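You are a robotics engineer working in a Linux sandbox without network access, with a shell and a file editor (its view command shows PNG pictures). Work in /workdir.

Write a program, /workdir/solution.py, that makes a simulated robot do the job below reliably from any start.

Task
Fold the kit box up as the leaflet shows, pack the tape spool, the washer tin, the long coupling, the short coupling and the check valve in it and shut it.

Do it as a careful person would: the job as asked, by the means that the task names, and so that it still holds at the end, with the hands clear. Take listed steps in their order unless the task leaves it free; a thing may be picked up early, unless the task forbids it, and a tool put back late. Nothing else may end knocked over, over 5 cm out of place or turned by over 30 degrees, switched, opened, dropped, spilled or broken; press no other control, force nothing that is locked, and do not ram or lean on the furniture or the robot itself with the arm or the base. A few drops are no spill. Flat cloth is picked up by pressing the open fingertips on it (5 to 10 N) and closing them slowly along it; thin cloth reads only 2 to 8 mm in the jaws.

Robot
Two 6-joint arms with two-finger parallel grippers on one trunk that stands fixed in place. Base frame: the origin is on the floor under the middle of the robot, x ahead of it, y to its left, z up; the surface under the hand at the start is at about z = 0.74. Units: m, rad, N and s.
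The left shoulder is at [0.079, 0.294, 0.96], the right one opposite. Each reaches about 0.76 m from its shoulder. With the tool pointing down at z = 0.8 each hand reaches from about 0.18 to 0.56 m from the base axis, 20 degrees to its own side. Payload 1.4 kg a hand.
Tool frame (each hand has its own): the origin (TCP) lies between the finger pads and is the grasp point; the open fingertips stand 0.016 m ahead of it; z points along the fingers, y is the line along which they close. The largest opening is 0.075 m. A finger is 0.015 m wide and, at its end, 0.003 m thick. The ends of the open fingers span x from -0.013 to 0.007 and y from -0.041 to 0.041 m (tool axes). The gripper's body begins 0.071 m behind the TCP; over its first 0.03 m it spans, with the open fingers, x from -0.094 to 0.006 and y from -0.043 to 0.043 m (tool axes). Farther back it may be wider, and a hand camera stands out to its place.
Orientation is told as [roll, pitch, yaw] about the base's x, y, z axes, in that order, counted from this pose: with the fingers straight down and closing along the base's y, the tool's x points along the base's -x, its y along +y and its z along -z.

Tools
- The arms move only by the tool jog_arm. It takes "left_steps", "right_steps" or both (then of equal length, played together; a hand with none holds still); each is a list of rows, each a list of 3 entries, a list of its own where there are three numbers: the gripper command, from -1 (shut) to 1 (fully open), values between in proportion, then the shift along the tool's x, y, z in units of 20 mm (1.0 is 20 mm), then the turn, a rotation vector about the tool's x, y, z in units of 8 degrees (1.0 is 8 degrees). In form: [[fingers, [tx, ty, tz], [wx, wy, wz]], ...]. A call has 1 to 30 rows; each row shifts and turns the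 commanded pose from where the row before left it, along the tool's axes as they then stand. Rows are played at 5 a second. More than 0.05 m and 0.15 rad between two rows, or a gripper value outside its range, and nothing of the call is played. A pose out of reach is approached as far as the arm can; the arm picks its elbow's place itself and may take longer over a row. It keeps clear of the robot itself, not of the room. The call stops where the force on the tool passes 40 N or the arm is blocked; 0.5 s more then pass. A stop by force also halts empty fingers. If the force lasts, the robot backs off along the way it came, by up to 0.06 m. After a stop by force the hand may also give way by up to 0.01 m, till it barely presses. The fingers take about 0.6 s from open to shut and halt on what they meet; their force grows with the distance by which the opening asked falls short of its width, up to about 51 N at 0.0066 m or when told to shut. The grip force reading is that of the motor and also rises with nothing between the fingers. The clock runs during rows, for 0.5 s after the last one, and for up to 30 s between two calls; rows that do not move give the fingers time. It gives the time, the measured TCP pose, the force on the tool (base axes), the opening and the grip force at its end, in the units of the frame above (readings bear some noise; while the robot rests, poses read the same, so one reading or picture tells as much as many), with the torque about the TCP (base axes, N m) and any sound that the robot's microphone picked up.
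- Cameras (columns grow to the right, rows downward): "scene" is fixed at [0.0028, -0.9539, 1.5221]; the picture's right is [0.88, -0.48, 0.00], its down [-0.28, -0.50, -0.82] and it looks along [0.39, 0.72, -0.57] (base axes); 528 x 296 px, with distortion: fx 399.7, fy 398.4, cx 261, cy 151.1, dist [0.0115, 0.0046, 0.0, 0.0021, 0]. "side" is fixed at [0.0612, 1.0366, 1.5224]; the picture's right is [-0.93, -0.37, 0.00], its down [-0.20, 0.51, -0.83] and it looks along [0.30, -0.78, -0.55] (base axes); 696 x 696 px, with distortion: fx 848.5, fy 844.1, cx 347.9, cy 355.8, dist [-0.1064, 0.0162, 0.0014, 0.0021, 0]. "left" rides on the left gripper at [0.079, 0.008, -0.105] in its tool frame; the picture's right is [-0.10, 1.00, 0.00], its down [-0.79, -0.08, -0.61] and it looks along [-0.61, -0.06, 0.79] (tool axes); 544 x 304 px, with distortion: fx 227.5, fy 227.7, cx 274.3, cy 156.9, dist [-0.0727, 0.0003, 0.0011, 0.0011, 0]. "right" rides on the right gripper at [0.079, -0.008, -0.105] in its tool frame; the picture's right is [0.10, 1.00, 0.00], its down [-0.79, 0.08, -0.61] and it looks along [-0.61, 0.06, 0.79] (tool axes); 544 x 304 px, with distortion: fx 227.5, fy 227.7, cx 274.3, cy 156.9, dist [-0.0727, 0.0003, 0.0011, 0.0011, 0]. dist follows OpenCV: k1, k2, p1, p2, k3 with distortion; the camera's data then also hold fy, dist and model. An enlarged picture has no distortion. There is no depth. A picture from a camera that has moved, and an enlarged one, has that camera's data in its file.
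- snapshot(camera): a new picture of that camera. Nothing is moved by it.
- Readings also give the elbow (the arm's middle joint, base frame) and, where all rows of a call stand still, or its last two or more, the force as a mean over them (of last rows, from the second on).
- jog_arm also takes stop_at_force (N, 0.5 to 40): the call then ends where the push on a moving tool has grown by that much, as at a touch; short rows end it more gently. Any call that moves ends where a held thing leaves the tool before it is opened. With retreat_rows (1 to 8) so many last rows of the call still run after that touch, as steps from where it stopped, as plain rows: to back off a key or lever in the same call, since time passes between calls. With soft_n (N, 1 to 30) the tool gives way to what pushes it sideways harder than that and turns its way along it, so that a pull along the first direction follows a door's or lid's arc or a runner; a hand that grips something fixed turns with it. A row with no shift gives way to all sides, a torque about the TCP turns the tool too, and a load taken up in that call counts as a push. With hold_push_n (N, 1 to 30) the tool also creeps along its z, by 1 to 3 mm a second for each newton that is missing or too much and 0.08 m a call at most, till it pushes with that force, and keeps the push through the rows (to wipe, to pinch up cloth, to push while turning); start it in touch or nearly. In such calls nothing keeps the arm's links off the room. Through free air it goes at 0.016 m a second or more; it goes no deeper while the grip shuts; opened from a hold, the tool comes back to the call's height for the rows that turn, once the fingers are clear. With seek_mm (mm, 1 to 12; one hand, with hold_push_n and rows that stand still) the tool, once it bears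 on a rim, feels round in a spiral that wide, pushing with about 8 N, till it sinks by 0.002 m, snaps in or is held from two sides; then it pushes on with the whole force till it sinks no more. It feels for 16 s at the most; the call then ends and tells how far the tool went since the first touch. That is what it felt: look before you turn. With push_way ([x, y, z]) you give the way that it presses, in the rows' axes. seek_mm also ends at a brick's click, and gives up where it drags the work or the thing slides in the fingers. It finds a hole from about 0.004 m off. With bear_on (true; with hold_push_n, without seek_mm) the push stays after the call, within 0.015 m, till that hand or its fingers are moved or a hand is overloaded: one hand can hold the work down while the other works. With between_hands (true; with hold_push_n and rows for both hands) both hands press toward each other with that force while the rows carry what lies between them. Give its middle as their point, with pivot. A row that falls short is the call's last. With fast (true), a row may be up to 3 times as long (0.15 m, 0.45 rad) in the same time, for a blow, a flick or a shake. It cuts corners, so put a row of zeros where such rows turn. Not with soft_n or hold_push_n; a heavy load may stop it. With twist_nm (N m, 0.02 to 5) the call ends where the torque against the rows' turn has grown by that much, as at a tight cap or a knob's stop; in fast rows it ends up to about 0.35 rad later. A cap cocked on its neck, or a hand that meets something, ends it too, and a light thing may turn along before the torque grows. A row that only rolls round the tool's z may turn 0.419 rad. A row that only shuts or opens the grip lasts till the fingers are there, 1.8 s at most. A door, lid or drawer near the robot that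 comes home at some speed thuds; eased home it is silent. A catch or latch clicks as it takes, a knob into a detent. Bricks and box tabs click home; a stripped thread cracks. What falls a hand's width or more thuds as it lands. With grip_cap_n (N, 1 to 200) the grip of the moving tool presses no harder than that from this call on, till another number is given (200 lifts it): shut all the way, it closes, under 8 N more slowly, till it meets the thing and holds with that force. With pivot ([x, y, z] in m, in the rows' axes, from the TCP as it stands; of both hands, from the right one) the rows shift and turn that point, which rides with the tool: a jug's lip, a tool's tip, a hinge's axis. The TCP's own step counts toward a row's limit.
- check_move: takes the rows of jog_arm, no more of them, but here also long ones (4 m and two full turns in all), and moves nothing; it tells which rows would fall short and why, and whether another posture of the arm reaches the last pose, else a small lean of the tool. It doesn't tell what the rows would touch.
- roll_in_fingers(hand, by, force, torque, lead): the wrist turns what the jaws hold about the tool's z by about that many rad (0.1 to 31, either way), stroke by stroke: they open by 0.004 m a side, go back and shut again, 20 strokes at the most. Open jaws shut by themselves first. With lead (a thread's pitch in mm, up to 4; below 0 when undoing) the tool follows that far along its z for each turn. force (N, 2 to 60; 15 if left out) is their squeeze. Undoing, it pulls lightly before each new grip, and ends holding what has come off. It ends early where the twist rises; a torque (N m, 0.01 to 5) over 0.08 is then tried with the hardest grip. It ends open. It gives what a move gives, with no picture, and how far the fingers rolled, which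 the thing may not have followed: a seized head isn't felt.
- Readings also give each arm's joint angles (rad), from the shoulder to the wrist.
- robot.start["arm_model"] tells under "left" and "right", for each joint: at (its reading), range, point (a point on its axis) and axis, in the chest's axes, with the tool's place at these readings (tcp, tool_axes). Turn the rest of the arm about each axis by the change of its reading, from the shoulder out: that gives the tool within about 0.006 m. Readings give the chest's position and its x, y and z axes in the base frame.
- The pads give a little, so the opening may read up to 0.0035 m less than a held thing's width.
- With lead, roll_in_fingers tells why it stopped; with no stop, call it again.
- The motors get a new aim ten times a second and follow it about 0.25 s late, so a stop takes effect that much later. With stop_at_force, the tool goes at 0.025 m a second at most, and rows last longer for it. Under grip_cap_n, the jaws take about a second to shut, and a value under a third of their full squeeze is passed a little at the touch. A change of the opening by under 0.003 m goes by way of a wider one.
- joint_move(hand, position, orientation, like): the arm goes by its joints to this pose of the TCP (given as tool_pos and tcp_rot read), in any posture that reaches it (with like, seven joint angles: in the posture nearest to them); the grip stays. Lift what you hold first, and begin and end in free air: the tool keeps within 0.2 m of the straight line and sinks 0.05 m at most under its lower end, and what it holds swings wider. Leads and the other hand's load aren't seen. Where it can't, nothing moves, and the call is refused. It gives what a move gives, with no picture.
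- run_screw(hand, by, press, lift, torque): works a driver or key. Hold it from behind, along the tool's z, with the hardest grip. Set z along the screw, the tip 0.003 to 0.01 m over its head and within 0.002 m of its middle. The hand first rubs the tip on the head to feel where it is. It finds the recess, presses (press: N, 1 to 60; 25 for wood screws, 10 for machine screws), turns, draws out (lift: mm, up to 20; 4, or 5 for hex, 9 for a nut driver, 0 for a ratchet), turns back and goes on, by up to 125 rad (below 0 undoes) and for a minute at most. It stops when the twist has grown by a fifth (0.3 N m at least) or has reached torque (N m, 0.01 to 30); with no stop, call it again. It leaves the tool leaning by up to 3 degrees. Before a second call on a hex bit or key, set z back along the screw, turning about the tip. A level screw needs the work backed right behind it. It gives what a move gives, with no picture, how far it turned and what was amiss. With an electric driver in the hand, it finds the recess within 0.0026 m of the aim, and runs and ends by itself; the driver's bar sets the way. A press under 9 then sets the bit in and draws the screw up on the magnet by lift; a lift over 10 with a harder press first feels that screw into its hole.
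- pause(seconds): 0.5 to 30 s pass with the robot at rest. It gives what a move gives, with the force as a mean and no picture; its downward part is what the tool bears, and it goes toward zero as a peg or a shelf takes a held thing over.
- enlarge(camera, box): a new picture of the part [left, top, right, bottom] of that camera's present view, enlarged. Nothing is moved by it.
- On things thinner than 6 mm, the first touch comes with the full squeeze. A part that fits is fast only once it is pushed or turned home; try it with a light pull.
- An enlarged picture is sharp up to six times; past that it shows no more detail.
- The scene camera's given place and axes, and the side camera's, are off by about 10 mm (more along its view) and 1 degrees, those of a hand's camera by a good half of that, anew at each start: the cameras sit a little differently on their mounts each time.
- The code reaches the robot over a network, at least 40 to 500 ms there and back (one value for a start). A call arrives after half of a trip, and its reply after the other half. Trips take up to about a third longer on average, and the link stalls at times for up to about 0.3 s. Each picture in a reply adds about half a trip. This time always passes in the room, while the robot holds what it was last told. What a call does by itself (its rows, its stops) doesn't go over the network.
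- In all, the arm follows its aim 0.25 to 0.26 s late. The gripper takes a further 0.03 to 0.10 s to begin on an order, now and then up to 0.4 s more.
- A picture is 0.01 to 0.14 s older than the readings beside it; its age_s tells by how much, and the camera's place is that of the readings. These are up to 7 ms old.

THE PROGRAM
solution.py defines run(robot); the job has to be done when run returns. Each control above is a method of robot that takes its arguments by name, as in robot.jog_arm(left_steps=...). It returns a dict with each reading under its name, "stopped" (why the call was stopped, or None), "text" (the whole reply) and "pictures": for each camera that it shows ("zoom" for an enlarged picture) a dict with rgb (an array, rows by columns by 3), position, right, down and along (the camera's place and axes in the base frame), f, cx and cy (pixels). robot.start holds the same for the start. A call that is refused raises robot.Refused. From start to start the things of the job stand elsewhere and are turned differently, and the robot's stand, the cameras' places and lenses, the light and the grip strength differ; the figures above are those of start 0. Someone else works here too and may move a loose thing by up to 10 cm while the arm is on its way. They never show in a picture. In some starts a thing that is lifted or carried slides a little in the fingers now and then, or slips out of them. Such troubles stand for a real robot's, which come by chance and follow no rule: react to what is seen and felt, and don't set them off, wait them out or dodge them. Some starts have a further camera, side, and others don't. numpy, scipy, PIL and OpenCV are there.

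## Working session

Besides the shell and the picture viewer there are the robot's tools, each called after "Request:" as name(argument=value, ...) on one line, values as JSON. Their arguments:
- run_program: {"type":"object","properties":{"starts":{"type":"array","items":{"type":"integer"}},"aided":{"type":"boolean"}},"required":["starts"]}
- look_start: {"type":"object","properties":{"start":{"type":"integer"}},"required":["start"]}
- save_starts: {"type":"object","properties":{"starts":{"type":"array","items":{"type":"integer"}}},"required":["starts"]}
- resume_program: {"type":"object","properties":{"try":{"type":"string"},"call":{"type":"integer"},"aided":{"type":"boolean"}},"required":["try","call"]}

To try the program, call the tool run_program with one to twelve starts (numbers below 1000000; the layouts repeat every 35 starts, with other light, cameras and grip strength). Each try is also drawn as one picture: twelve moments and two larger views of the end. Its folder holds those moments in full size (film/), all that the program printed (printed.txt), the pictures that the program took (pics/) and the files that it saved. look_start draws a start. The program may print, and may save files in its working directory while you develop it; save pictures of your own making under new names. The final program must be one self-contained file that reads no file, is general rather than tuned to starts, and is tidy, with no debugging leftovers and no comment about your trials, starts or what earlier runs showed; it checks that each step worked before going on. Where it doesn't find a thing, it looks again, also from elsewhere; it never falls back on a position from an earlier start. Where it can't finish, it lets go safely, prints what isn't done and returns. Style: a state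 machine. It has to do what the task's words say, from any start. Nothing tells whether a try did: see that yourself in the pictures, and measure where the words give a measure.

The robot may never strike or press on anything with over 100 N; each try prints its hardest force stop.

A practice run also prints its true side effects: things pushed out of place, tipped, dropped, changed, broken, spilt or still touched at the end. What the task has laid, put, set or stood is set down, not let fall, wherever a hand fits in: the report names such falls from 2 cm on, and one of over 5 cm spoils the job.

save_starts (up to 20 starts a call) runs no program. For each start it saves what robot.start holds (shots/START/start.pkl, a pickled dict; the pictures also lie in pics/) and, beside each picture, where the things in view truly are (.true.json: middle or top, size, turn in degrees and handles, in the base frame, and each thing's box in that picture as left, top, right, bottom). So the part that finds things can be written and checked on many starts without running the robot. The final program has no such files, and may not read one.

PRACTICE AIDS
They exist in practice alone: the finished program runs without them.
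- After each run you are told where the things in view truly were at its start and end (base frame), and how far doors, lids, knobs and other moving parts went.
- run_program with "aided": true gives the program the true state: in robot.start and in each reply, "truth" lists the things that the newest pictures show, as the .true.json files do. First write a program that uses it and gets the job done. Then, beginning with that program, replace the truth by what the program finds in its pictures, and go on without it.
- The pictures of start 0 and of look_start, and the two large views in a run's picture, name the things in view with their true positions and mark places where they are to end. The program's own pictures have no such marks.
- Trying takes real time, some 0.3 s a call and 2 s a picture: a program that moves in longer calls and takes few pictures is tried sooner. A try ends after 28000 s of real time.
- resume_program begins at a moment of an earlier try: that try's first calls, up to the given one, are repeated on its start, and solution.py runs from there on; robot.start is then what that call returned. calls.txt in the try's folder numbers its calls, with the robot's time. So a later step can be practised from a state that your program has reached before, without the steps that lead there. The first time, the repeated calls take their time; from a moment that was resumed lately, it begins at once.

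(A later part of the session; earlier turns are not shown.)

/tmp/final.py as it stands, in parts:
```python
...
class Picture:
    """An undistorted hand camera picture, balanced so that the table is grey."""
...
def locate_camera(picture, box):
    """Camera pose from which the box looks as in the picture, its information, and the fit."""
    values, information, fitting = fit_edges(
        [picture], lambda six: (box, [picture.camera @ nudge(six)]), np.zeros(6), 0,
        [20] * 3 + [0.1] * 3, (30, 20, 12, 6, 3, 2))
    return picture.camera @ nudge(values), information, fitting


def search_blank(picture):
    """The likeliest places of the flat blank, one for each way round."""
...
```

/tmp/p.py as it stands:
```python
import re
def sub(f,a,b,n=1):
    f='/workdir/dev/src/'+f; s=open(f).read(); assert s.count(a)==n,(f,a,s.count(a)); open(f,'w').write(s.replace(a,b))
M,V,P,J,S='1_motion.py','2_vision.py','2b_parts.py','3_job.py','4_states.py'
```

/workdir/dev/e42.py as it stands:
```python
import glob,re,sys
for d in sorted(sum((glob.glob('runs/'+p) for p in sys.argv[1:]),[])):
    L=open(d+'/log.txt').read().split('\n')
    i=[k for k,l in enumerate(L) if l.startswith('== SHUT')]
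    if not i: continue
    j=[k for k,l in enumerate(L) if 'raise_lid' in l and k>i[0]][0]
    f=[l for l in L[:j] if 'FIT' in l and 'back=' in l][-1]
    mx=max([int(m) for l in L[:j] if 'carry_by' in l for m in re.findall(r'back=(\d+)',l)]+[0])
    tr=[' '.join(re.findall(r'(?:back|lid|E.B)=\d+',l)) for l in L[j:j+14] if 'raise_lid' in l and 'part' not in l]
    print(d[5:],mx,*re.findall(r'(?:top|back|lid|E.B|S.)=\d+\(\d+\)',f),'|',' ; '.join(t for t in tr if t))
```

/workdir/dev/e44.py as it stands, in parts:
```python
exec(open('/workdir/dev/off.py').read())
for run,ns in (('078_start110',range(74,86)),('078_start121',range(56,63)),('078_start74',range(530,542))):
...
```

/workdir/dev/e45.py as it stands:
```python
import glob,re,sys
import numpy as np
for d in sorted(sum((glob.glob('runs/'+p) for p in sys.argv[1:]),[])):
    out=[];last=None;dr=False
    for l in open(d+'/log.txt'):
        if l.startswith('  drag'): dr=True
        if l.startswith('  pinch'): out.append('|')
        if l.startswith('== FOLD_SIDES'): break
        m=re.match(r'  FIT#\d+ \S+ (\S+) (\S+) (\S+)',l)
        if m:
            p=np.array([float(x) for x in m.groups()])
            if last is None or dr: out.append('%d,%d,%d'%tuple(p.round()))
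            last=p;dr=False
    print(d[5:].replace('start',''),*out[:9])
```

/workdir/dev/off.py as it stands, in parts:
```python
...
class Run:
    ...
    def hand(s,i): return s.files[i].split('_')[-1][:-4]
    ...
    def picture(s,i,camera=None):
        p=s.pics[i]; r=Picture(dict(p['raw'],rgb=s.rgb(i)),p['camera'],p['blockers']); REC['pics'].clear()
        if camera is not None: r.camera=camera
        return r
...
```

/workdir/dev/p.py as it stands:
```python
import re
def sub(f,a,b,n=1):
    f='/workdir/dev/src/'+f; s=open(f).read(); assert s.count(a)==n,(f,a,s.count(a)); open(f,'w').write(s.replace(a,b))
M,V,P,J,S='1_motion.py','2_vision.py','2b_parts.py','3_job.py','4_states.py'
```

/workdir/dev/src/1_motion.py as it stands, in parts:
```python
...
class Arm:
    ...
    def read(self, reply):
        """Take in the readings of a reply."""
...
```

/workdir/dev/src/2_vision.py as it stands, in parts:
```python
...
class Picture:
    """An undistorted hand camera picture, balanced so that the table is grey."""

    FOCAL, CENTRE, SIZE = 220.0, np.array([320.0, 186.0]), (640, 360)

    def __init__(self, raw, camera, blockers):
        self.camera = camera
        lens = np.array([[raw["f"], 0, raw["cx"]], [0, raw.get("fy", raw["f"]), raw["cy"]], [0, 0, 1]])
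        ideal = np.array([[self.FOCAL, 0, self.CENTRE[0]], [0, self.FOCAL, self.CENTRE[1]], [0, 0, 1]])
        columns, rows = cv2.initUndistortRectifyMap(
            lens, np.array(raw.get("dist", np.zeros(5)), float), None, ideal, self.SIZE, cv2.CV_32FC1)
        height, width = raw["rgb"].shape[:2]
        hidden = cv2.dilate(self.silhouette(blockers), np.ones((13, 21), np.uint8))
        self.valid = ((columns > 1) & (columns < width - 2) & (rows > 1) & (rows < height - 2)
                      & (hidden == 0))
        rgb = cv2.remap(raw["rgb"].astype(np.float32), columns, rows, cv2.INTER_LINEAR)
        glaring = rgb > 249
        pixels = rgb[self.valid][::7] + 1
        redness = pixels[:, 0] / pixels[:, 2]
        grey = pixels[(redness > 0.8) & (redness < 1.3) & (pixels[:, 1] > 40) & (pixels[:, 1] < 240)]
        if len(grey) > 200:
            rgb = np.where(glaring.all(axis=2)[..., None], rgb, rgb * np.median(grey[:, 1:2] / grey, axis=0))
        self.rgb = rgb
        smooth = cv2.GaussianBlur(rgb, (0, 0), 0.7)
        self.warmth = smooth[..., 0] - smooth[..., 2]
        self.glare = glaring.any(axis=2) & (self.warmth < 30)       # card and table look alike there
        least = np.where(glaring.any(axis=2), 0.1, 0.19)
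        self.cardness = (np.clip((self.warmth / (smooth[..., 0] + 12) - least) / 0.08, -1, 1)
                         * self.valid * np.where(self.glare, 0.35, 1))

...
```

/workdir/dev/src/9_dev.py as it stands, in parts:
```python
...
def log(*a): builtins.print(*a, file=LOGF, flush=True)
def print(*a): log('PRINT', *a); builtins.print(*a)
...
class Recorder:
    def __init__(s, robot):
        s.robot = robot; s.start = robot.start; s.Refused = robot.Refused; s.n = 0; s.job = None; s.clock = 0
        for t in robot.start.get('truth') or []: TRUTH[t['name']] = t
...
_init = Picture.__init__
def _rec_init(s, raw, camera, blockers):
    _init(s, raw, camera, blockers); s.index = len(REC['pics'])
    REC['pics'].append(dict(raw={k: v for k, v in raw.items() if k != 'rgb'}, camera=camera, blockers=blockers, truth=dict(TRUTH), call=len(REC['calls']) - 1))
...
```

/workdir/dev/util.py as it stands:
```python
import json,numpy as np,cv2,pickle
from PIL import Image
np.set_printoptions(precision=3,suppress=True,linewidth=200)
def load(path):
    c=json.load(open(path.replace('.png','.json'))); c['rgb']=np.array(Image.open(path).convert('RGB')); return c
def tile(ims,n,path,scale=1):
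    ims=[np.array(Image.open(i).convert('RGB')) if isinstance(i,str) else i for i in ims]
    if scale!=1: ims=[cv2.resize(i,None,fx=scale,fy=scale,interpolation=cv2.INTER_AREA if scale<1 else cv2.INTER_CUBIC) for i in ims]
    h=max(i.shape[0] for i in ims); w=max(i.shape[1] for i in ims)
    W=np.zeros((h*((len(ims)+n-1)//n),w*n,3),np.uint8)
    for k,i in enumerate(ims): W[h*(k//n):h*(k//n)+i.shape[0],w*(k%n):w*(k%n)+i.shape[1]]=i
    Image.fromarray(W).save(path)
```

```bash
cd /workdir && cat dev/off.py; python - <<'E'
import cv2, glob, numpy as np
fs=sorted(glob.glob('runs/083_start148/pics/0[0-6]*_left.png'))[1:13]+sorted(glob.glob('runs/083_start148/pics/0[0-6]*_right.png'))[1:4]
ims=[cv2.imread(f) for f in fs]
cv2.imwrite('/tmp/o.png',np.vstack([np.hstack(ims[i:i+3]) for i in range(0,15,3)]))
E
```

```text
"""offline access to recorded runs, with the present sources"""
import os,sys,glob,pickle,json
sys.path.insert(0,'/workdir/dev')
from PIL import Image
from util import tile
os.makedirs('/tmp/off',exist_ok=True); os.chdir('/tmp/off'); STATE=None; STOP=None
exec(''.join(open(f).read() for f in sorted(glob.glob('/workdir/dev/src/*.py'))))
os.chdir('/workdir'); np.set_printoptions(legacy='1.25')
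class Run:
    def __init__(s,d):
        s.d=d=glob.glob(f'/workdir/runs/{d}')[0]; s.rec=loads(open(d+'/rec.pkl','rb').read()); s.pics=s.rec['pics']; s.calls=s.rec['calls']; s.job=s.rec['job']
        f=[x for x in sorted(glob.glob(d+'/pics/*.png'),key=lambda x:int(x.split('/')[-1].split('_')[0])) if '/000_' not in x and ('left' in x.split('/')[-1] or 'right' in x.split('/')[-1])]
        s.files=f[len(f)-len(s.pics):]
    def hand(s,i): return s.files[i].split('_')[-1][:-4]
    def rgb(s,i): return np.array(Image.open(s.files[i]).convert('RGB'))
    def picture(s,i,camera=None):
        p=s.pics[i]; r=Picture(dict(p['raw'],rgb=s.rgb(i)),p['camera'],p['blockers']); REC['pics'].clear()
        if camera is not None: r.camera=camera
        return r
def draw(p,box=None,camera=None):
    im=np.clip(p.rgb,0,255).astype(np.uint8); im[~p.valid]=im[~p.valid]//2+np.uint8([0,0,70])
    if box is not None:
        for T,(n,o) in zip(box.panel_poses(),PANELS): cv2.polylines(im,[np.int32(16*p.project(apply(T,o),camera))],True,(255,0,0),1,cv2.LINE_AA,4)
    return im
def tips(R,ns,hands=None,box=None):
    """believed fingertip (box axes) against the wanted one"""
    for c in R.calls:
        if c['n'] in ns and c['name']=='jog_arm':
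            fits=[f for f in R.rec['fits'] if R.calls[R.pics[f['pics'][-1]]['call']]['n']<=c['n']]
            b=box or (fits[-1]['box'] if fits else R.job.box); out=[]
            for a in R.job.driver.arms:
                if a.name+'_steps' in c['args'] and (hands is None or a.name in hands):
                    a=copy.copy(a); a.heading=c['arms'][a.name]['heading']; a.read(c['r']); W=a.true_pose(c['arms'][a.name]['wanted'])
                    w=b.local(apply(W,TIP)); out+=[a.name[0],w.round(),'err',(b.local(apply(a.tool,TIP))-w).round(1),'F',(c['arms'][a.name]['wrench'][:3]@b.transform[:3,:3]).round(1),'w',round(a.gap,1)]
            print(c['n'],c['by'][:9],*out)
```

View /tmp/o.png

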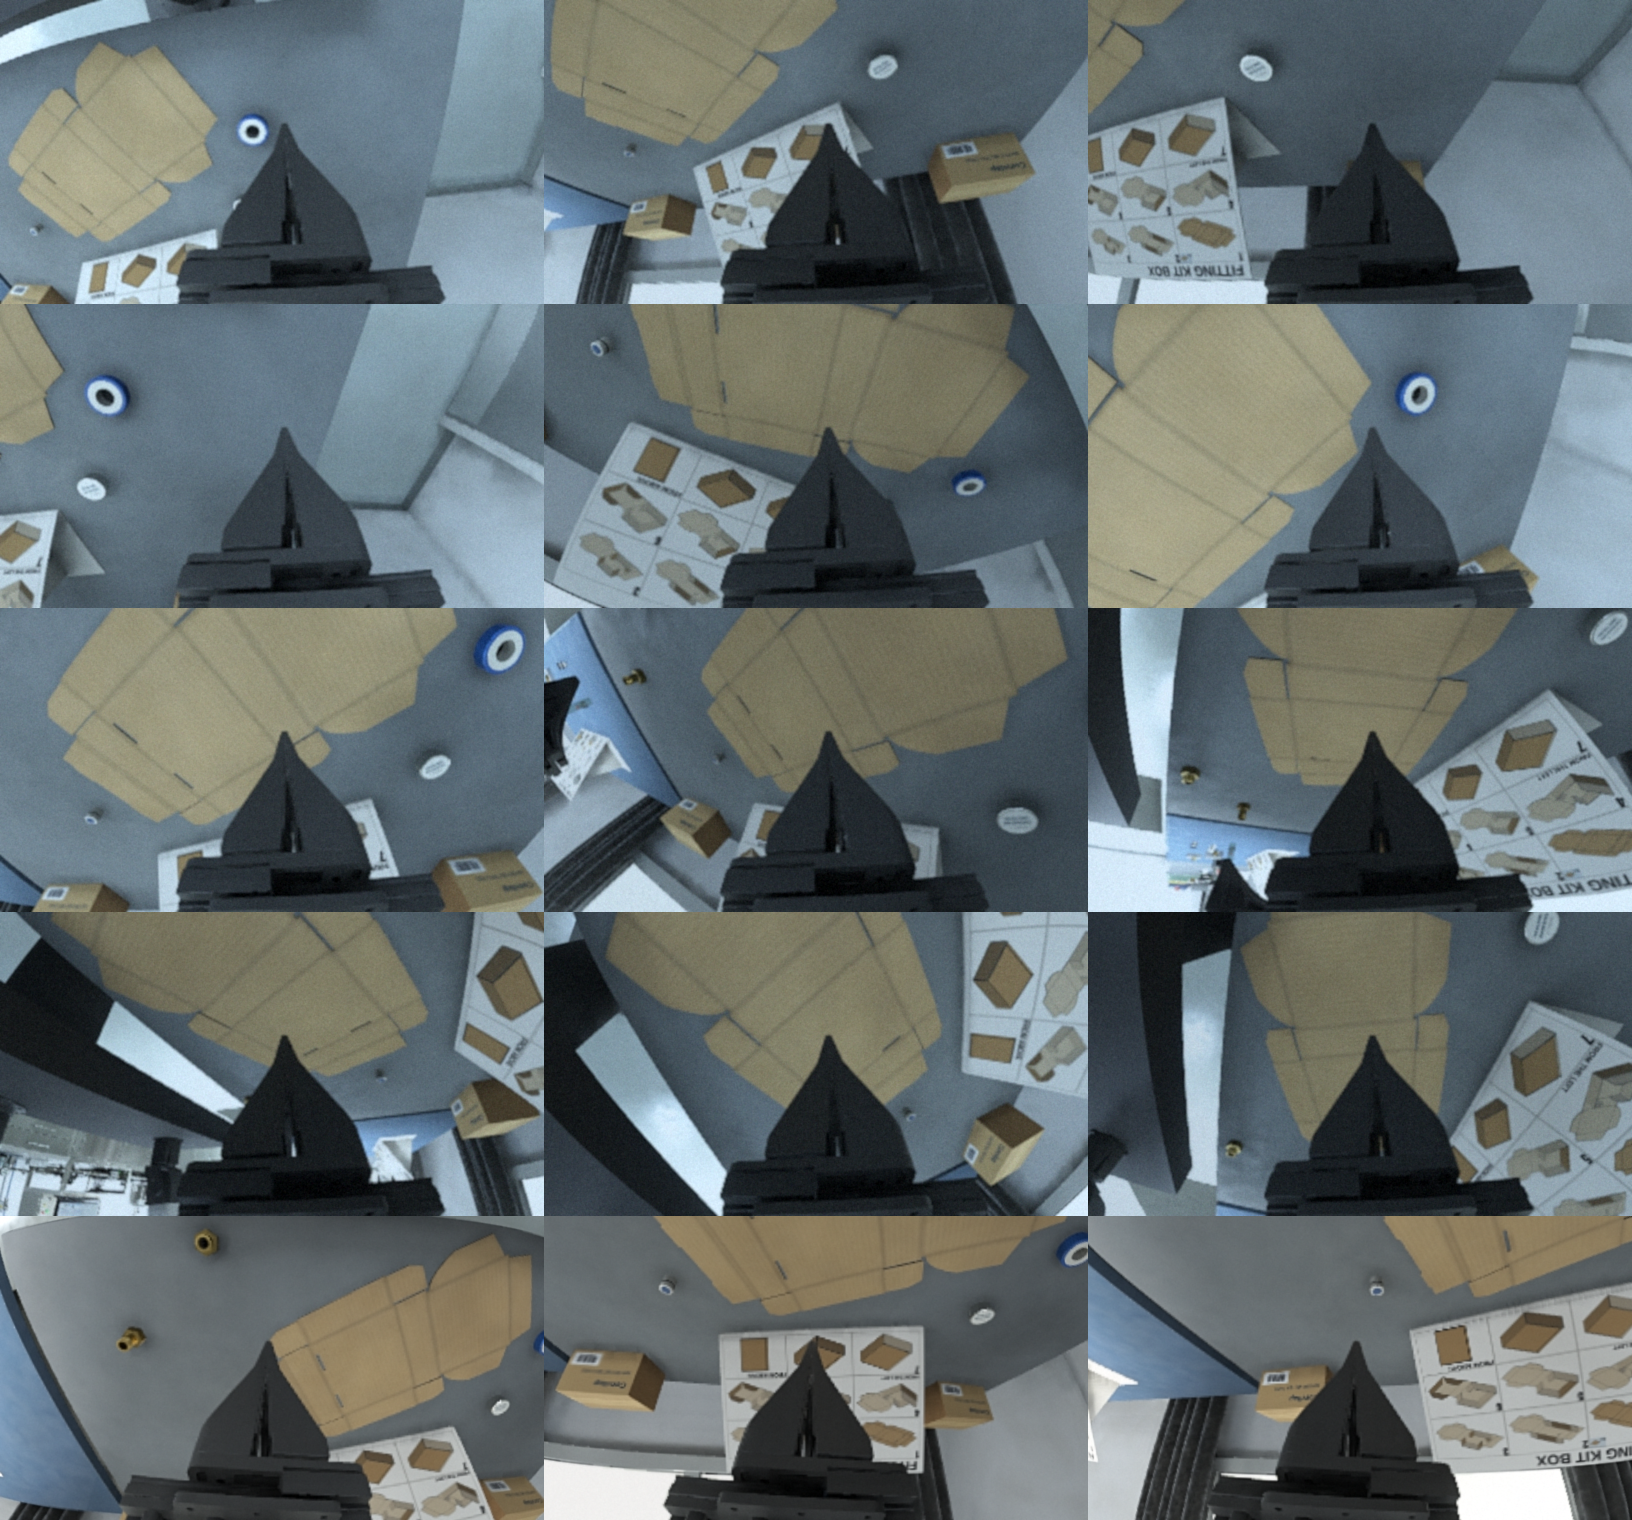

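```bash
cd /workdir && grep -n "def photograph" -A16 dev/src/1_motion.py; grep -n "Picture" dev/src/*.py | cut -c1-170; ls shots | wc -l; cat > dev/e50.py <<'E'
import glob, cv2, numpy as np, re
seen={}
for d in sorted(glob.glob('runs/0[4-9]*_start*')):
    s=int(d.split('start')[-1])
    for h in ('left','right'):
        fs=sorted([f for f in glob.glob(d+f'/pics/*_{h}.png')],key=lambda x:int(x.split('/')[-1].split('_')[0]))
        fs=[f for f in fs if 0<int(f.split('/')[-1].split('_')[0])<70]
        if len(fs)>=8: seen[s,h]=fs[:4]
rows=[]
for (s,h),fs in sorted(seen.items()):
    out=[]
    for f in fs:
        p=cv2.GaussianBlur(cv2.imread(f)[...,::-1].astype(np.float32),(0,0),1).reshape(-1,3)[::7]+1
        p=p[(p[:,1]>50)&(p.max(1)<245)]
        r=p[:,0]/p[:,2]; m=np.median(r); 
        out.append((m,(r>1.35*m).mean(), np.median(r[r>1.35*m])/m if (r>1.35*m).any() else 0, np.median(p[:,1]/np.sqrt(p[:,0]*p[:,2]))))
    out=np.array(out); rows.append((out[3,0],s,h,out[:,0].round(2),out[:,1].round(2),out[0,2].round(2),out[3,3].round(2)))
rows.sort()
print(len(rows), np.log([r[0] for r in rows]).mean(), np.log([r[0] for r in rows]).std())
for r in rows[:10]+rows[-10:]: print(*r[1:])
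print('max card share first', max(r[4][0] for r in rows), 'first/last', min(r[3][0]/r[3][3] for r in rows), max(r[3][0]/r[3][3] for r in rows))
E
python dev/e50.py
```

```text
472:    def photograph(self, arm):
473-        """A picture from the arm's hand camera."""
474-        raw = self.call("snapshot", camera=arm.name)["pictures"][arm.name]
475-        arm.report(camera_pose(raw) @ inverse(arm.stated_mount))
476-        other = self.other(arm)
477-        links = other.forward(other.joints)[2]
478-        cube = np.array(list(itertools.product((-38, 38), repeat=3)))
479-        blockers = ([apply(arm.tool, hull) for hull in hand_hulls(arm.gap)[:-3]]
480-                    + [apply(other.tool, hull) for hull in hand_hulls(other.gap)]
481-                    + [np.vstack([links[i] + cube, links[i + 1] + cube]) for i in (2, 3, 4)]
482-                    + [TRUNK])
483-        return Picture(raw, arm.tool @ arm.mount, blockers)
484-
dev/src/1_motion.py:483:        return Picture(raw, arm.tool @ arm.mount, blockers)
dev/src/2_vision.py:111:class Picture:
dev/src/2b_parts.py:120:        pixel = self.distance / Picture.FOCAL / self.PITCH
dev/src/3_job.py:42:        """Pictures of the arm's half of the table; each search takes them from other places."""
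dev/src/3_job.py:49:        """Pictures of the blank from many sides."""
dev/src/9_dev.py:59:_init = Picture.__init__
dev/src/9_dev.py:63:Picture.__init__ = _rec_init
20
140 0.018830618848280894 0.06553608965440802
148 left [0.77 0.79 0.78 0.76] [0.18 0.28 0.06 0.05] 1.58 1.04
109 right [0.88 0.92 0.89 0.88] [0.15 0.29 0.11 0.07] 1.64 1.03
42 left [0.88 0.9  0.89 0.88] [0.14 0.28 0.12 0.04] 1.62 1.03
49 right [0.89 0.93 0.92 0.89] [0.14 0.31 0.19 0.14] 1.58 1.0
148 right [0.91 0.94 0.95 0.91] [0.22 0.24 0.15 0.17] 1.63 1.02
41 left [0.91 0.94 0.94 0.92] [0.12 0.29 0.14 0.06] 1.56 1.02
42 right [0.91 0.93 0.93 0.92] [0.18 0.28 0.18 0.15] 1.63 1.02
118 left [0.93 0.98 0.95 0.93] [0.18 0.29 0.11 0.06] 1.59 0.98
118 right [0.93 0.95 0.94 0.93] [0.22 0.28 0.13 0.17] 1.64 0.99
0 right [0.94 0.98 0.96 0.93] [0.15 0.31 0.13 0.08] 1.61 1.02
89 right [1.15 1.2  1.17 1.13] [0.14 0.26 0.16 0.09] 1.59 1.02
105 left [1.13 1.16 1.15 1.13] [0.17 0.24 0.14 0.12] 1.52 1.04
5 right [1.14 1.21 1.19 1.13] [0.17 0.28 0.14 0.1 ] 1.6 0.99
89 left [1.12 1.17 1.17 1.14] [0.12 0.29 0.18 0.08] 1.55 1.01
110 right [1.14 1.16 1.15 1.15] [0.1  0.28 0.14 0.1 ] 1.55 1.02
76 left [1.15 1.18 1.2  1.16] [0.12 0.28 0.15 0.06] 1.56 0.99
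81 left [1.16 1.18 1.19 1.16] [0.18 0.31 0.12 0.11] 1.59 1.0
17 right [1.18 1.23 1.21 1.18] [0.25 0.13 0.13 0.2 ] 1.58 0.98
107 right [1.2  1.28 1.19 1.18] [0.12 0.26 0.17 0.06] 1.59 1.0
107 left [1.2  1.26 1.27 1.24] [0.09 0.33 0.23 0.13] 1.57 1.01
max card share first 0.27 first/last 0.9677419354838709 1.03
```

```bash
cd /workdir && sed -n 50,70p dev/src/9_dev.py; grep -n "class Arm" -A40 dev/src/1_motion.py; ls dev/*.py | tr '\n' ' '
```

```text
                        c = 1000 * np.array(TRUTH[p.name]['centre']) - TABLE_HEIGHT * UP
                        if np.abs(c - OLD.setdefault(p.name, c)).max() > 6:
                            OLD[p.name] = c
                            log('    part', s.n, fr.name, p.name, c.round().astype(int))
                if ch: log('    .', s.n, fr.name, *[f'{n}={a:.0f}' for n, a in ch.items()])
            arms = {a.name: dict(wanted=a.wanted, heading=a.heading, wrench=a.wrench, command=a.command) for a in s.job.driver.arms} if s.job else None
            REC['calls'].append(dict(n=s.n, name=name, by=fr.name, args={a: b if name != 'jog_arm' or not a.endswith('steps') else len(b) for a, b in k.items()}, arms=arms, r={a: b for a, b in r.items() if a not in ('pictures', 'truth')}))
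            return r
        return f
_init = Picture.__init__
def _rec_init(s, raw, camera, blockers):
    _init(s, raw, camera, blockers); s.index = len(REC['pics'])
    REC['pics'].append(dict(raw={k: v for k, v in raw.items() if k != 'rgb'}, camera=camera, blockers=blockers, truth=dict(TRUTH), call=len(REC['calls']) - 1))
Picture.__init__ = _rec_init
class Halt(Exception): pass
_step = Job.step
def _rec_step(s, state):
    open(f'state_{ROBOT.n}.pkl', 'wb').write(dumps((s, state.name, ROBOT.n, TRUTH)))
    log('==', state.name, 'call', ROBOT.n, 'clock', ROBOT.clock, 'real', round(time.time() - T0))
    if state.name == STOP: raise Halt
    return _step(s, state)
178:class Arm:
179-    """Kinematics, calibration and command state of one soft arm."""
180-
181-    def __init__(self, name, start):
182-        model = start["arm_model"][name]
183-        chest = from_base(start["chest position"]).round()
184-        self.name = name
185-        self.side = 1 if name == "left" else -1
186-        self.zero = np.array(model["at"])[JOINTS]
187-        self.limits = np.array(model["range"])[JOINTS]
188-        self.points = 1000 * np.array(model["point"])[JOINTS] + chest
189-        self.axes = np.array(model["axis"])[JOINTS]
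190-        self.axes /= np.linalg.norm(self.axes, axis=1)[:, None]
191-        self.tool_at_zero = pose(1000 * np.array(model["tcp"]) + chest,
192-                                 rotation(rotation_vector(np.transpose(model["tool_axes"]))))
193-        self.offsets = np.zeros(6)          # true minus read joint angles
194-        self.footing = np.eye(4)            # true place of the whole arm
195-        self.heading = np.zeros(6)          # the way that each joint last turned
196-        self.longest_lead = np.array([0.116, 0.35])     # of the command over the tool, m and rad
197-        self.adrift = False                 # after a stop, the command is known only roughly
198-        self.read(start)
199-        self.stated_mount = inverse(self.reported) @ camera_pose(start["pictures"][name])
200-        self.mount = self.stated_mount      # of the camera on the hand
201-        self.opening = self.gap
202-        self.resume()
203-
204-    def forward(self, joints):
205-        """Tool pose, Jacobian (m and rad) and joint points."""
206-        turned, shifted, axes, points = np.eye(3), np.zeros(3), [], []
207-        for axis, point, angle in zip(self.axes, self.points, joints - self.zero):
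208-            axes.append(turned @ axis)
209-            points.append(turned @ point + shifted)
210-            turned = turned @ rotation(axis * angle)
211-            shifted = points[-1] - turned @ point
212-        tool = pose(shifted, turned) @ self.tool_at_zero
213-        axes, points = np.array(axes), np.array(points)
214-        return tool, np.vstack([np.cross(axes, tool[:3, 3] - points).T / 1000, axes.T]), points
215-
216-    def solve(self, tool, joints=None):
217-        """Joint angles nearest to a tool pose, and whether they reach it."""
218-        if joints is None:
dev/build.py dev/cal.py dev/drift.py dev/dry.py dev/ds.py dev/e1.py dev/e10.py dev/e11.py dev/e12.py dev/e13.py dev/e14.py dev/e15.py dev/e16.py dev/e17.py dev/e18.py dev/e19.py dev/e2.py dev/e20.py dev/e21.py dev/e22.py dev/e23.py dev/e24.py dev/e25.py dev/e26.py dev/e27.py dev/e3.py dev/e30.py dev/e31.py dev/e32.py dev/e33.py dev/e34.py dev/e35.py dev/e36.py dev/e37.py dev/e38.py dev/e39.py dev/e4.py dev/e40.py dev/e41.py dev/e42.py dev/e43.py dev/e44.py dev/e45.py dev/e5.py dev/e50.py dev/e6.py dev/e7.py dev/e8.py dev/e9.py dev/end.py dev/final.py dev/hand.py dev/lay.py dev/lg.py dev/lib0.py dev/lib1.py dev/lib2.py dev/mk.py dev/off.py dev/offs.py dev/p.py dev/pin.py dev/rk.py dev/sh.py dev/util.py 
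```

```bash
cd /workdir && cat dev/src/2b_parts.py
```

```text
# ---------------------------------------------------------------- the parts

WHITE, GREY, DARK = [(level,) * 3 for level in (0.96, 0.4, 0.26)]
BLUE, DEEP_BLUE, PALE_BLUE = (0.3, 0.45, 0.67), (0.13, 0.22, 0.35), (0.42, 0.56, 0.74)
NICKEL, DULL_NICKEL = (1.12, 1.08, 1.04), (0.36, 0.34, 0.32)
BRASS, DULL_BRASS, BORE = (0.68, 0.55, 0.33), (0.28, 0.23, 0.13), (0.16, 0.12, 0.06)
# How bright white looks on a part's side and on its end, relative to the ground.
LIGHTINGS = [(1.35, 1.35), (2, 2), (3, 1.5)]
HEADINGS = (None, *range(0, 360, 30))


class Part:
    """A round part to be packed, and where it was last seen.

    Its shape is a stack of (radius, bottom, top, colour of the side, colour of the end).
    """

    def __init__(self, name, shape, grip_height, slot, least_matches):
        self.name, self.shape, self.slot = name, shape, slot
        self.match_to_find, self.match_to_confirm = least_matches
        self.radius, self.length = shape[0][0], shape[-1][2]
        self.upright_grip_height = grip_height
        self.place = None
        self.heading = None         # of its axis, if it lies on its side
        self.sure = False           # whether it was seen clearly
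        self.misses = []            # (place, whether upright) of where it has since proved not to be
        self.packed = False
        self.tries = 0

    @property
    def height(self):
        return self.length if self.heading is None else 2 * self.radius

    @property
    def extent(self):
        return self.radius if self.heading is None else np.hypot(self.radius, self.length / 2)

    @property
    def grip_height(self):
        return self.upright_grip_height if self.heading is None else 3

    def lose(self):
        self.misses.append((self.place, self.heading is None))
        self.place = None

    def doubt(self, place, heading):
        """How much speaks against a sighting. A part topples only near where it went missing."""
        doubt = 0.15 * sum(np.linalg.norm(place - miss) < 20 and upright == (heading is None)
                           for miss, upright in self.misses)
        if heading is None:
            return doubt
        return doubt + 0.06 + np.linalg.norm(place - self.misses[0][0]) / 2000 if self.misses else 1


def list_parts():
    def coupling(length):
        return [(15.3, 0, 13, DULL_BRASS, BRASS), (9, 13, length, BRASS, BRASS),
                (6, length, length, BORE, BORE)]

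    return [Part("tape spool", [(25, 0, 17, DEEP_BLUE, BLUE), (21.5, 17, 17, WHITE, WHITE),
                                (10.6, 17, 17, DARK, DARK)], 3, (-42, -20), (0.55, 0.35)),
            Part("washer tin", [(21, 0, 20, GREY, WHITE)], 4, (40, -22), (0.6, 0.35)),
            Part("check valve", [(10, 0, 24, DULL_NICKEL, NICKEL), (5.8, 24, 24, PALE_BLUE, PALE_BLUE)],
                 6, (-46, 36), (0.3, 0.28)),
            Part("short coupling", coupling(29), 2, (45, 34), (0.5, 0.5)),
            Part("long coupling", coupling(43), 2, (-2, 30), (0.5, 0.5))]


def disc(size):
    return cv2.getStructuringElement(cv2.MORPH_ELLIPSE, (size, size))


def tones(rgb):
    """Brightness and warmth, on a scale that the strength of the light only shifts."""
    return np.log(np.float32(rgb) + 15) @ np.float32([[0.35, 1], [0.35, 0], [0, -1]])


class Patch:
    """What a picture shows around a spot, square to the line of sight and at a fixed scale."""

    PITCH, SIZE = 1.25, 121

    def __init__(self, picture, spot):
        self.eye, self.middle = picture.camera[:3, 3], np.r_[spot[:2], 15]
        self.distance = np.linalg.norm(self.middle - self.eye)
        ahead = (self.middle - self.eye) / self.distance
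        across = np.cross(picture.camera[:3, 1], ahead)
        across /= np.linalg.norm(across)
        self.axes = np.array([across, np.cross(ahead, across), ahead])
        offsets = self.PITCH * (np.mgrid[:self.SIZE, :self.SIZE].T - self.SIZE // 2)
        pixels = picture.project(self.middle + offsets @ self.axes[:2]).astype(np.float32)
        valid, card = (cv2.remap(mask.view(np.uint8), pixels, None, cv2.INTER_NEAREST)
                       for mask in (picture.valid, picture.cardness > 0))
        self.in_view = valid[45:-45, 45:-45].mean() > 0.8
        if self.in_view:
            inner = np.s_[25:-25, 25:-25]
            if card[inner].sum() < 0.5 * valid[inner].sum():    # on the table: leave the card out
                sheet = cv2.dilate(cv2.erode(card | 1 - valid, disc(39)), disc(47))
                valid[(sheet & cv2.dilate(card, disc(5))) > 0] = 0
            self.valid = np.float32(valid)
            rgb = cv2.remap(picture.rgb, pixels, None, cv2.INTER_LINEAR)
            ground = np.median(np.vstack([rgb[inner][valid[inner] > 0], rgb[0, :1]]), axis=0)
            self.level, self.ground = ground[2], tones(ground)
            self.excess = (tones(rgb) - self.ground) * self.valid[..., None]

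    def render(self, part, heading, lighting):
        """Tones and cover of the part as it would look in the middle of the patch."""
        turned = np.eye(3) if heading is None else spin(UP, heading) @ spin((0, 1, 0), 90)
        faces_us = turned[:, 2] @ self.axes[2] < 0
        circle = np.c_[np.transpose(cos_sin(np.arange(0, 360, 15))), np.zeros(24)]
        canvas = np.zeros((219, 219, 3), np.float32)
        for radius, bottom, top, side, end in part.shape[::1 if faces_us else -1]:
            rims = [radius * circle + UP * (z - part.length / 2) for z in (bottom, top)]
            for points, colour, white in zip((np.vstack(rims), rims[int(faces_us)]), (side, end), lighting):
                seen = points @ turned.T @ self.axes.T
                pixels = 109 + 3 * seen[:, :2] / self.PITCH / (1 + seen[:, 2:] / self.distance)
                tone = tones(np.minimum(white * self.level * np.array(colour), 255)) - self.ground
                cv2.fillConvexPoly(canvas, cv2.convexHull(np.int32(pixels.round())), (*tone.tolist(), 1))
        brightness, warmth, cover = cv2.split(cv2.resize(canvas, (73, 73), interpolation=cv2.INTER_AREA))
        pixel = self.distance / Picture.FOCAL / self.PITCH
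        return cv2.merge([cv2.GaussianBlur(brightness, (0, 0), 0.8 * pixel),
                          cv2.GaussianBlur(warmth, (0, 0), 1.4 * pixel)]), cover

    def match(self, part, heading, reach):
        """The share of the local contrast that the part explains, and its best place."""
        def total(image, kernel):
            return cv2.matchTemplate(image, kernel, cv2.TM_CCORR)

        def explained(lighting):
            looks, cover = self.render(part, heading, lighting)
            around = cv2.dilate(np.float32(cover > 0.3), disc(15))
            gain = 2 * total(self.excess, looks) - total(self.valid, (looks ** 2).sum(axis=2))
            return gain / total((self.excess ** 2).sum(axis=2) + 0.001, around)

        share = np.max([explained(lighting) for lighting in LIGHTINGS], axis=0)
        shifts = self.PITCH * (np.mgrid[:len(share), :len(share)].T - len(share) // 2)
        share[np.linalg.norm(shifts, axis=2) > reach] = -1
        weights = np.maximum(share - share.max() + 0.05, 0)[..., None]
        sight = self.middle + (shifts * weights).sum(axis=(0, 1)) / weights.sum() @ self.axes[:2] - self.eye
        height = part.length / 2 if heading is None else part.radius
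        return share.max(), (self.eye + sight * (height - self.eye[2]) / sight[2])[:2]


def odd_spots(picture):
    """Places on the table where something small stands out from its surroundings."""
    cell = 3
    xs, ys = np.arange(150, 830, cell), np.arange(-660, 660, cell)
    valid = picture.overhead(picture.valid, xs, ys, 15) > 0.99
    rgb = picture.overhead(picture.rgb, xs, ys, 15).clip(0, 255)
    rgb[~valid] = np.median(picture.rgb[picture.valid], axis=0)
    contrast = np.linalg.norm(tones(rgb) - tones(cv2.medianBlur(rgb.astype(np.uint8), 35)), axis=2)
    contrast = cv2.GaussianBlur(np.minimum(contrast, 0.6), (0, 0), 3.5)
    peaks = (contrast == cv2.dilate(contrast, np.ones((9, 9), np.uint8))) & (contrast > 0.06)
    return [np.array([xs[row], ys[column]]) for row, column in np.argwhere(peaks)]


def find_parts(pictures, parts, taken=(), strictness=1):
    """Sightings {part: (place, heading, whether sure)} that hold up in all pictures of the place."""
    def near(first, second, distance):
        return np.linalg.norm(first - second) < distance

    guesses = []
    for picture in pictures:
        for patch in (Patch(picture, spot) for spot in odd_spots(picture)):
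            if patch.in_view and patch.distance < 650:
                guesses += [(*patch.match(part, heading, 30), part, heading)
                            for part in parts for heading in HEADINGS
                            if part.doubt(patch.middle[:2], heading) < 0.35]
    checked = []
    for score, place, part, heading in sorted(guesses, key=lambda guess: -guess[0]):
        if score > 0.3 and not any(part is old[2] and near(place, old[1], 15) for old in checked):
            patches = [patch for patch in (Patch(picture, place) for picture in pictures) if patch.in_view]
            if patches:
                scores, places = map(np.array, zip(*(patch.match(part, heading, 8) for patch in patches)))
                weights = np.array([patch.distance ** -3 for patch in patches])
                checked.append((np.average(scores.clip(0), weights=weights) - part.doubt(place, heading),
                                np.average(places, 0, weights * scores.clip(0.01)), part, heading))
    found, taken = {}, list(taken)
    for score, place, part, heading in sorted(checked, key=lambda guess: -guess[0]):
        if (score > strictness * part.match_to_find and part not in found
                and (np.abs(place) < (790, 625)).all() and not any(near(place, other, 20) for other in taken)):
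            log('  found', part.name, round(score, 2), place.round(), heading)
            found[part] = place, heading, score > 0.5
            taken.append(place)
    return found


def find_table_edge(pictures):
    """The x of the table's near edge: the line along y at which the pictures change most."""
    xs, ys = np.arange(170, 350, 2), np.arange(-450, 450, 4)
    strength, seen = np.zeros(len(xs) - 4), np.zeros(len(xs) - 4)
    for picture in pictures:
        bare = picture.overhead(picture.valid & (picture.cardness < 0), xs, ys, 0) > 0.99
        bare = cv2.erode(bare.astype(np.uint8), np.ones((9, 5), np.uint8))[2:-2]
        shades = np.log(picture.overhead(picture.rgb, xs, ys, 0) + 10) @ [[0, -2], [1, 4], [0, -2]]
        change = np.clip(shades[4:] - shades[:-4], -0.15, 0.15) * bare[..., None]
        strength += np.linalg.norm(change.sum(axis=1), axis=1)
        seen += bare.sum(axis=1)
    strength /= seen + 150
    log('  edge', xs[2 + strength.argmax()], round(strength.max(), 3))
    return xs[2 + strength.argmax()] if strength.max() > 0.04 else xs[0]
```

```bash
cd /workdir && cp -r dev/src /tmp/src_before_tint && cat > dev/e51.py <<'E'
import sys
exec(open('/workdir/dev/off.py').read())
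from multiprocessing import Pool
cv2.setNumThreads(1)
def work(name):
    R=Run(name); tint={}; out={'left':[],'right':[]}; table=[]
    for i in range(min(26,len(R.pics))):
        p=R.pics[i]; h=R.hand(i)
        if h=='left' and out['right']: break
        try: pic=Picture(dict(p['raw'],rgb=R.rgb(i)),p['camera'],p['blockers'],tint.get(h)); tint[h]=pic.tint
        except TypeError: pic=R.picture(i)
        out[h].append(max(locate_camera(pic,b)[-1] for b in search_blank(pic)))
    return name+' '+'  '.join(f"{h} tint {tint.get(h,0):.2f} n {sum(np.array(v)>.66)}/{len(v)} mean {np.mean([x for x in v if x>.66] or [0]):.3f}" for h,v in out.items())
if __name__=='__main__':
    names=[d.split('/')[-1] for a in sys.argv[1:] for d in sorted(glob.glob('runs/'+a))]
    with Pool(4) as P:
        for r in P.imap(work,names): print(r)
E
nproc; ls -d runs/*start107 runs/*start42; time python dev/e51.py '083_start148' '083_start109' '083_start89' $(basename $(ls -d runs/*start107 | head -1))
python - <<'E'
exec(open('/workdir/dev/p.py').read())
sub(V,'''    """An undistorted hand camera picture, balanced so that the table is grey."""
''','''    """An undistorted hand camera picture, balanced so that the table is grey.

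    The tint is the ratio of red to blue in the camera's greys; unless it is given, the picture
    has to show more table than card.
    """
''')
sub(V,"def __init__(self, raw, camera, blockers):","def __init__(self, raw, camera, blockers, tint):")
sub(V,'''        redness = pixels[:, 0] / pixels[:, 2]
        grey = pixels[(redness > 0.8) & (redness < 1.3) & (pixels[:, 1] > 40) & (pixels[:, 1] < 240)]
        if len(grey) > 200:
            rgb = np.where(glaring.all(axis=2)[..., None], rgb, rgb * np.median(grey[:, 1:2] / grey, axis=0))
        self.rgb = rgb
        smooth = cv2.GaussianBlur(rgb, (0, 0), 0.7)
''','''        pixels = pixels[(pixels[:, 1] > 40) & (pixels.max(axis=1) < 250)]
        redness = pixels[:, 0] / pixels[:, 2]
        self.tint = tint or np.median(redness)
        grey = pixels[np.abs(np.log(redness / self.tint)) < 0.24]
        if len(grey) > 200:
            rgb = rgb * np.median(grey[:, 1:2] / grey, axis=0)
        self.rgb = np.where(glaring, rgb.max(axis=2, keepdims=True), rgb)
        smooth = cv2.GaussianBlur(self.rgb, (0, 0), 0.7)
''')
sub(M,'''        return Picture(raw, arm.tool @ arm.mount, blockers)
''','''        picture = Picture(raw, arm.tool @ arm.mount, blockers, arm.tint)
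        arm.tint = picture.tint
        return picture
''')
sub(M,'''        self.mount = self.stated_mount      # of the camera on the hand
''','''        self.mount = self.stated_mount      # of the camera on the hand
        self.tint = None                    # of that camera, learnt from its first picture
''')
s=open('/workdir/dev/src/9_dev.py').read()
s=s.replace("def _rec_init(s, raw, camera, blockers):\n    _init(s, raw, camera, blockers)","def _rec_init(s, raw, camera, blockers, tint=1.02):\n    _init(s, raw, camera, blockers, tint)").replace("blockers=blockers, truth","blockers=blockers, tint=s.tint, truth")
open('/workdir/dev/src/9_dev.py','w').write(s)
s=open('/workdir/dev/off.py').read()
s=s.replace("p['camera'],p['blockers']);","p['camera'],p['blockers'],p.get('tint',1.02));")
open('/workdir/dev/off.py','w').write(s)
E
time python dev/e51.py '083_start148' '083_start109' '083_start89' $(basename $(ls -d runs/*start107 | head -1))
```

```text
2
runs/070_start42
runs/071_start42
runs/072_start42
runs/073_start42
runs/078_start107
083_start148 left tint 0.00 n 3/12 mean 0.913  right tint 0.00 n 12/12 mean 0.945
083_start109 left tint 0.00 n 12/12 mean 0.946  right tint 0.00 n 12/12 mean 0.956
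083_start89 left tint 0.00 n 12/12 mean 0.949  right tint 0.00 n 13/13 mean 0.954
078_start107 left tint 0.00 n 12/12 mean 0.943  right tint 0.00 n 11/11 mean 0.958
083_start148 left tint 0.77 n 12/12 mean 0.919  right tint 0.91 n 12/12 mean 0.945
083_start109 left tint 1.01 n 12/12 mean 0.946  right tint 0.88 n 12/12 mean 0.956
083_start89 left tint 1.12 n 12/12 mean 0.950  right tint 1.14 n 13/13 mean 0.955
078_start107 left tint 1.20 n 12/12 mean 0.943  right tint 1.19 n 11/11 mean 0.958
real	0m22.816s
user	0m44.187s
sys	0m0.325s

real	0m22.993s
user	0m44.734s
sys	0m0.280s
```

```bash
cd /workdir && python dev/e42.py '083*' 2>&1 | cut -c1-200 | head -30; python dev/e45.py '083*' 2>&1 | cut -c1-200 | head -60
```

```text
083_start105 49 top=85(84) back=15(16) Sn=89(90) EnB=87(88) Sf=90(90) EfB=92(87) | lid=10 ; lid=60
083_start106 49 top=85(83) back=14(16) Sn=88(90) EnB=86(87) Sf=90(90) EfB=92(87) | lid=11 ; lid=8 ; lid=59
083_start108 49 top=85(84) back=14(15) Sn=89(90) EnB=88(87) Sf=90(90) EfB=93(88) | lid=10 ; lid=60
083_start109 50 top=85(85) back=14(16) Sn=88(90) EnB=87(88) Sf=89(90) EfB=92(87) | lid=11 ; lid=60
083_start111 49 top=85(84) back=14(16) Sn=89(90) EnB=89(89) Sf=89(90) EfB=92(88) | lid=10 ; lid=59
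083_start112 49 top=85(85) back=14(16) Sn=88(90) EnB=89(87) Sf=89(90) EfB=87(87) | lid=10 ; lid=60
083_start115 49 top=85(85) back=14(15) Sn=89(90) EnB=87(87) Sf=89(90) EfB=93(87) | lid=10 ; lid=58
083_start119 49 top=85(84) back=14(16) Sn=88(90) EnB=86(88) Sf=89(90) EfB=87(87) | lid=10 ; lid=59
083_start122 48 top=85(85) back=14(15) Sn=88(90) EnB=87(88) Sf=89(90) EfB=88(87) | lid=11 ; lid=60
083_start143 50 top=85(84) back=15(16) Sn=89(90) EnB=88(87) Sf=89(90) EfB=94(87) | lid=10 ; lid=59
083_start89 50 top=84(84) back=14(16) Sn=88(90) EnB=86(88) Sf=89(90) EfB=93(87) | lid=11 ; lid=59
083_105 440,-5,0 402,-102,-2 | 399,-117,-1 | | |
083_106 394,-78,-28 378,-114,-12 379,-122,-7 | 377,-124,-4 377,-123,-4 381,-123,1 | |
083_108 439,-128,-35 446,-118,-21 448,-121,-14 444,-122,0 | 444,-123,0 | 453,-127,1 |
083_109 432,-2,2 401,-108,1 | | | 390,-114,1 |
083_111 481,-127,-27 401,-119,-10 397,-123,-5 | 397,-123,-4 | | |
083_112 478,-19,3 452,101,3 | 450,119,2 | 396,120,1 | 390,120,1 |
083_115 485,-127,6 460,-125,4 | | 397,-120,3 | 392,-120,2 | |
083_119 497,12,-9 415,109,-4 | 406,119,-2 | 393,119,-2 | |
083_122 336,-185,-52 383,80,-16 390,118,-6 | 387,123,-4 | | | |
083_143 438,-130,-35 443,-117,-17 445,-120,-11 464,-127,1 | | 392,-118,2 | |
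083_148
083_89 477,-35,-23 445,-109,-9 447,-120,-5 | 446,-122,-4 | 391,-120,-2 | |
```

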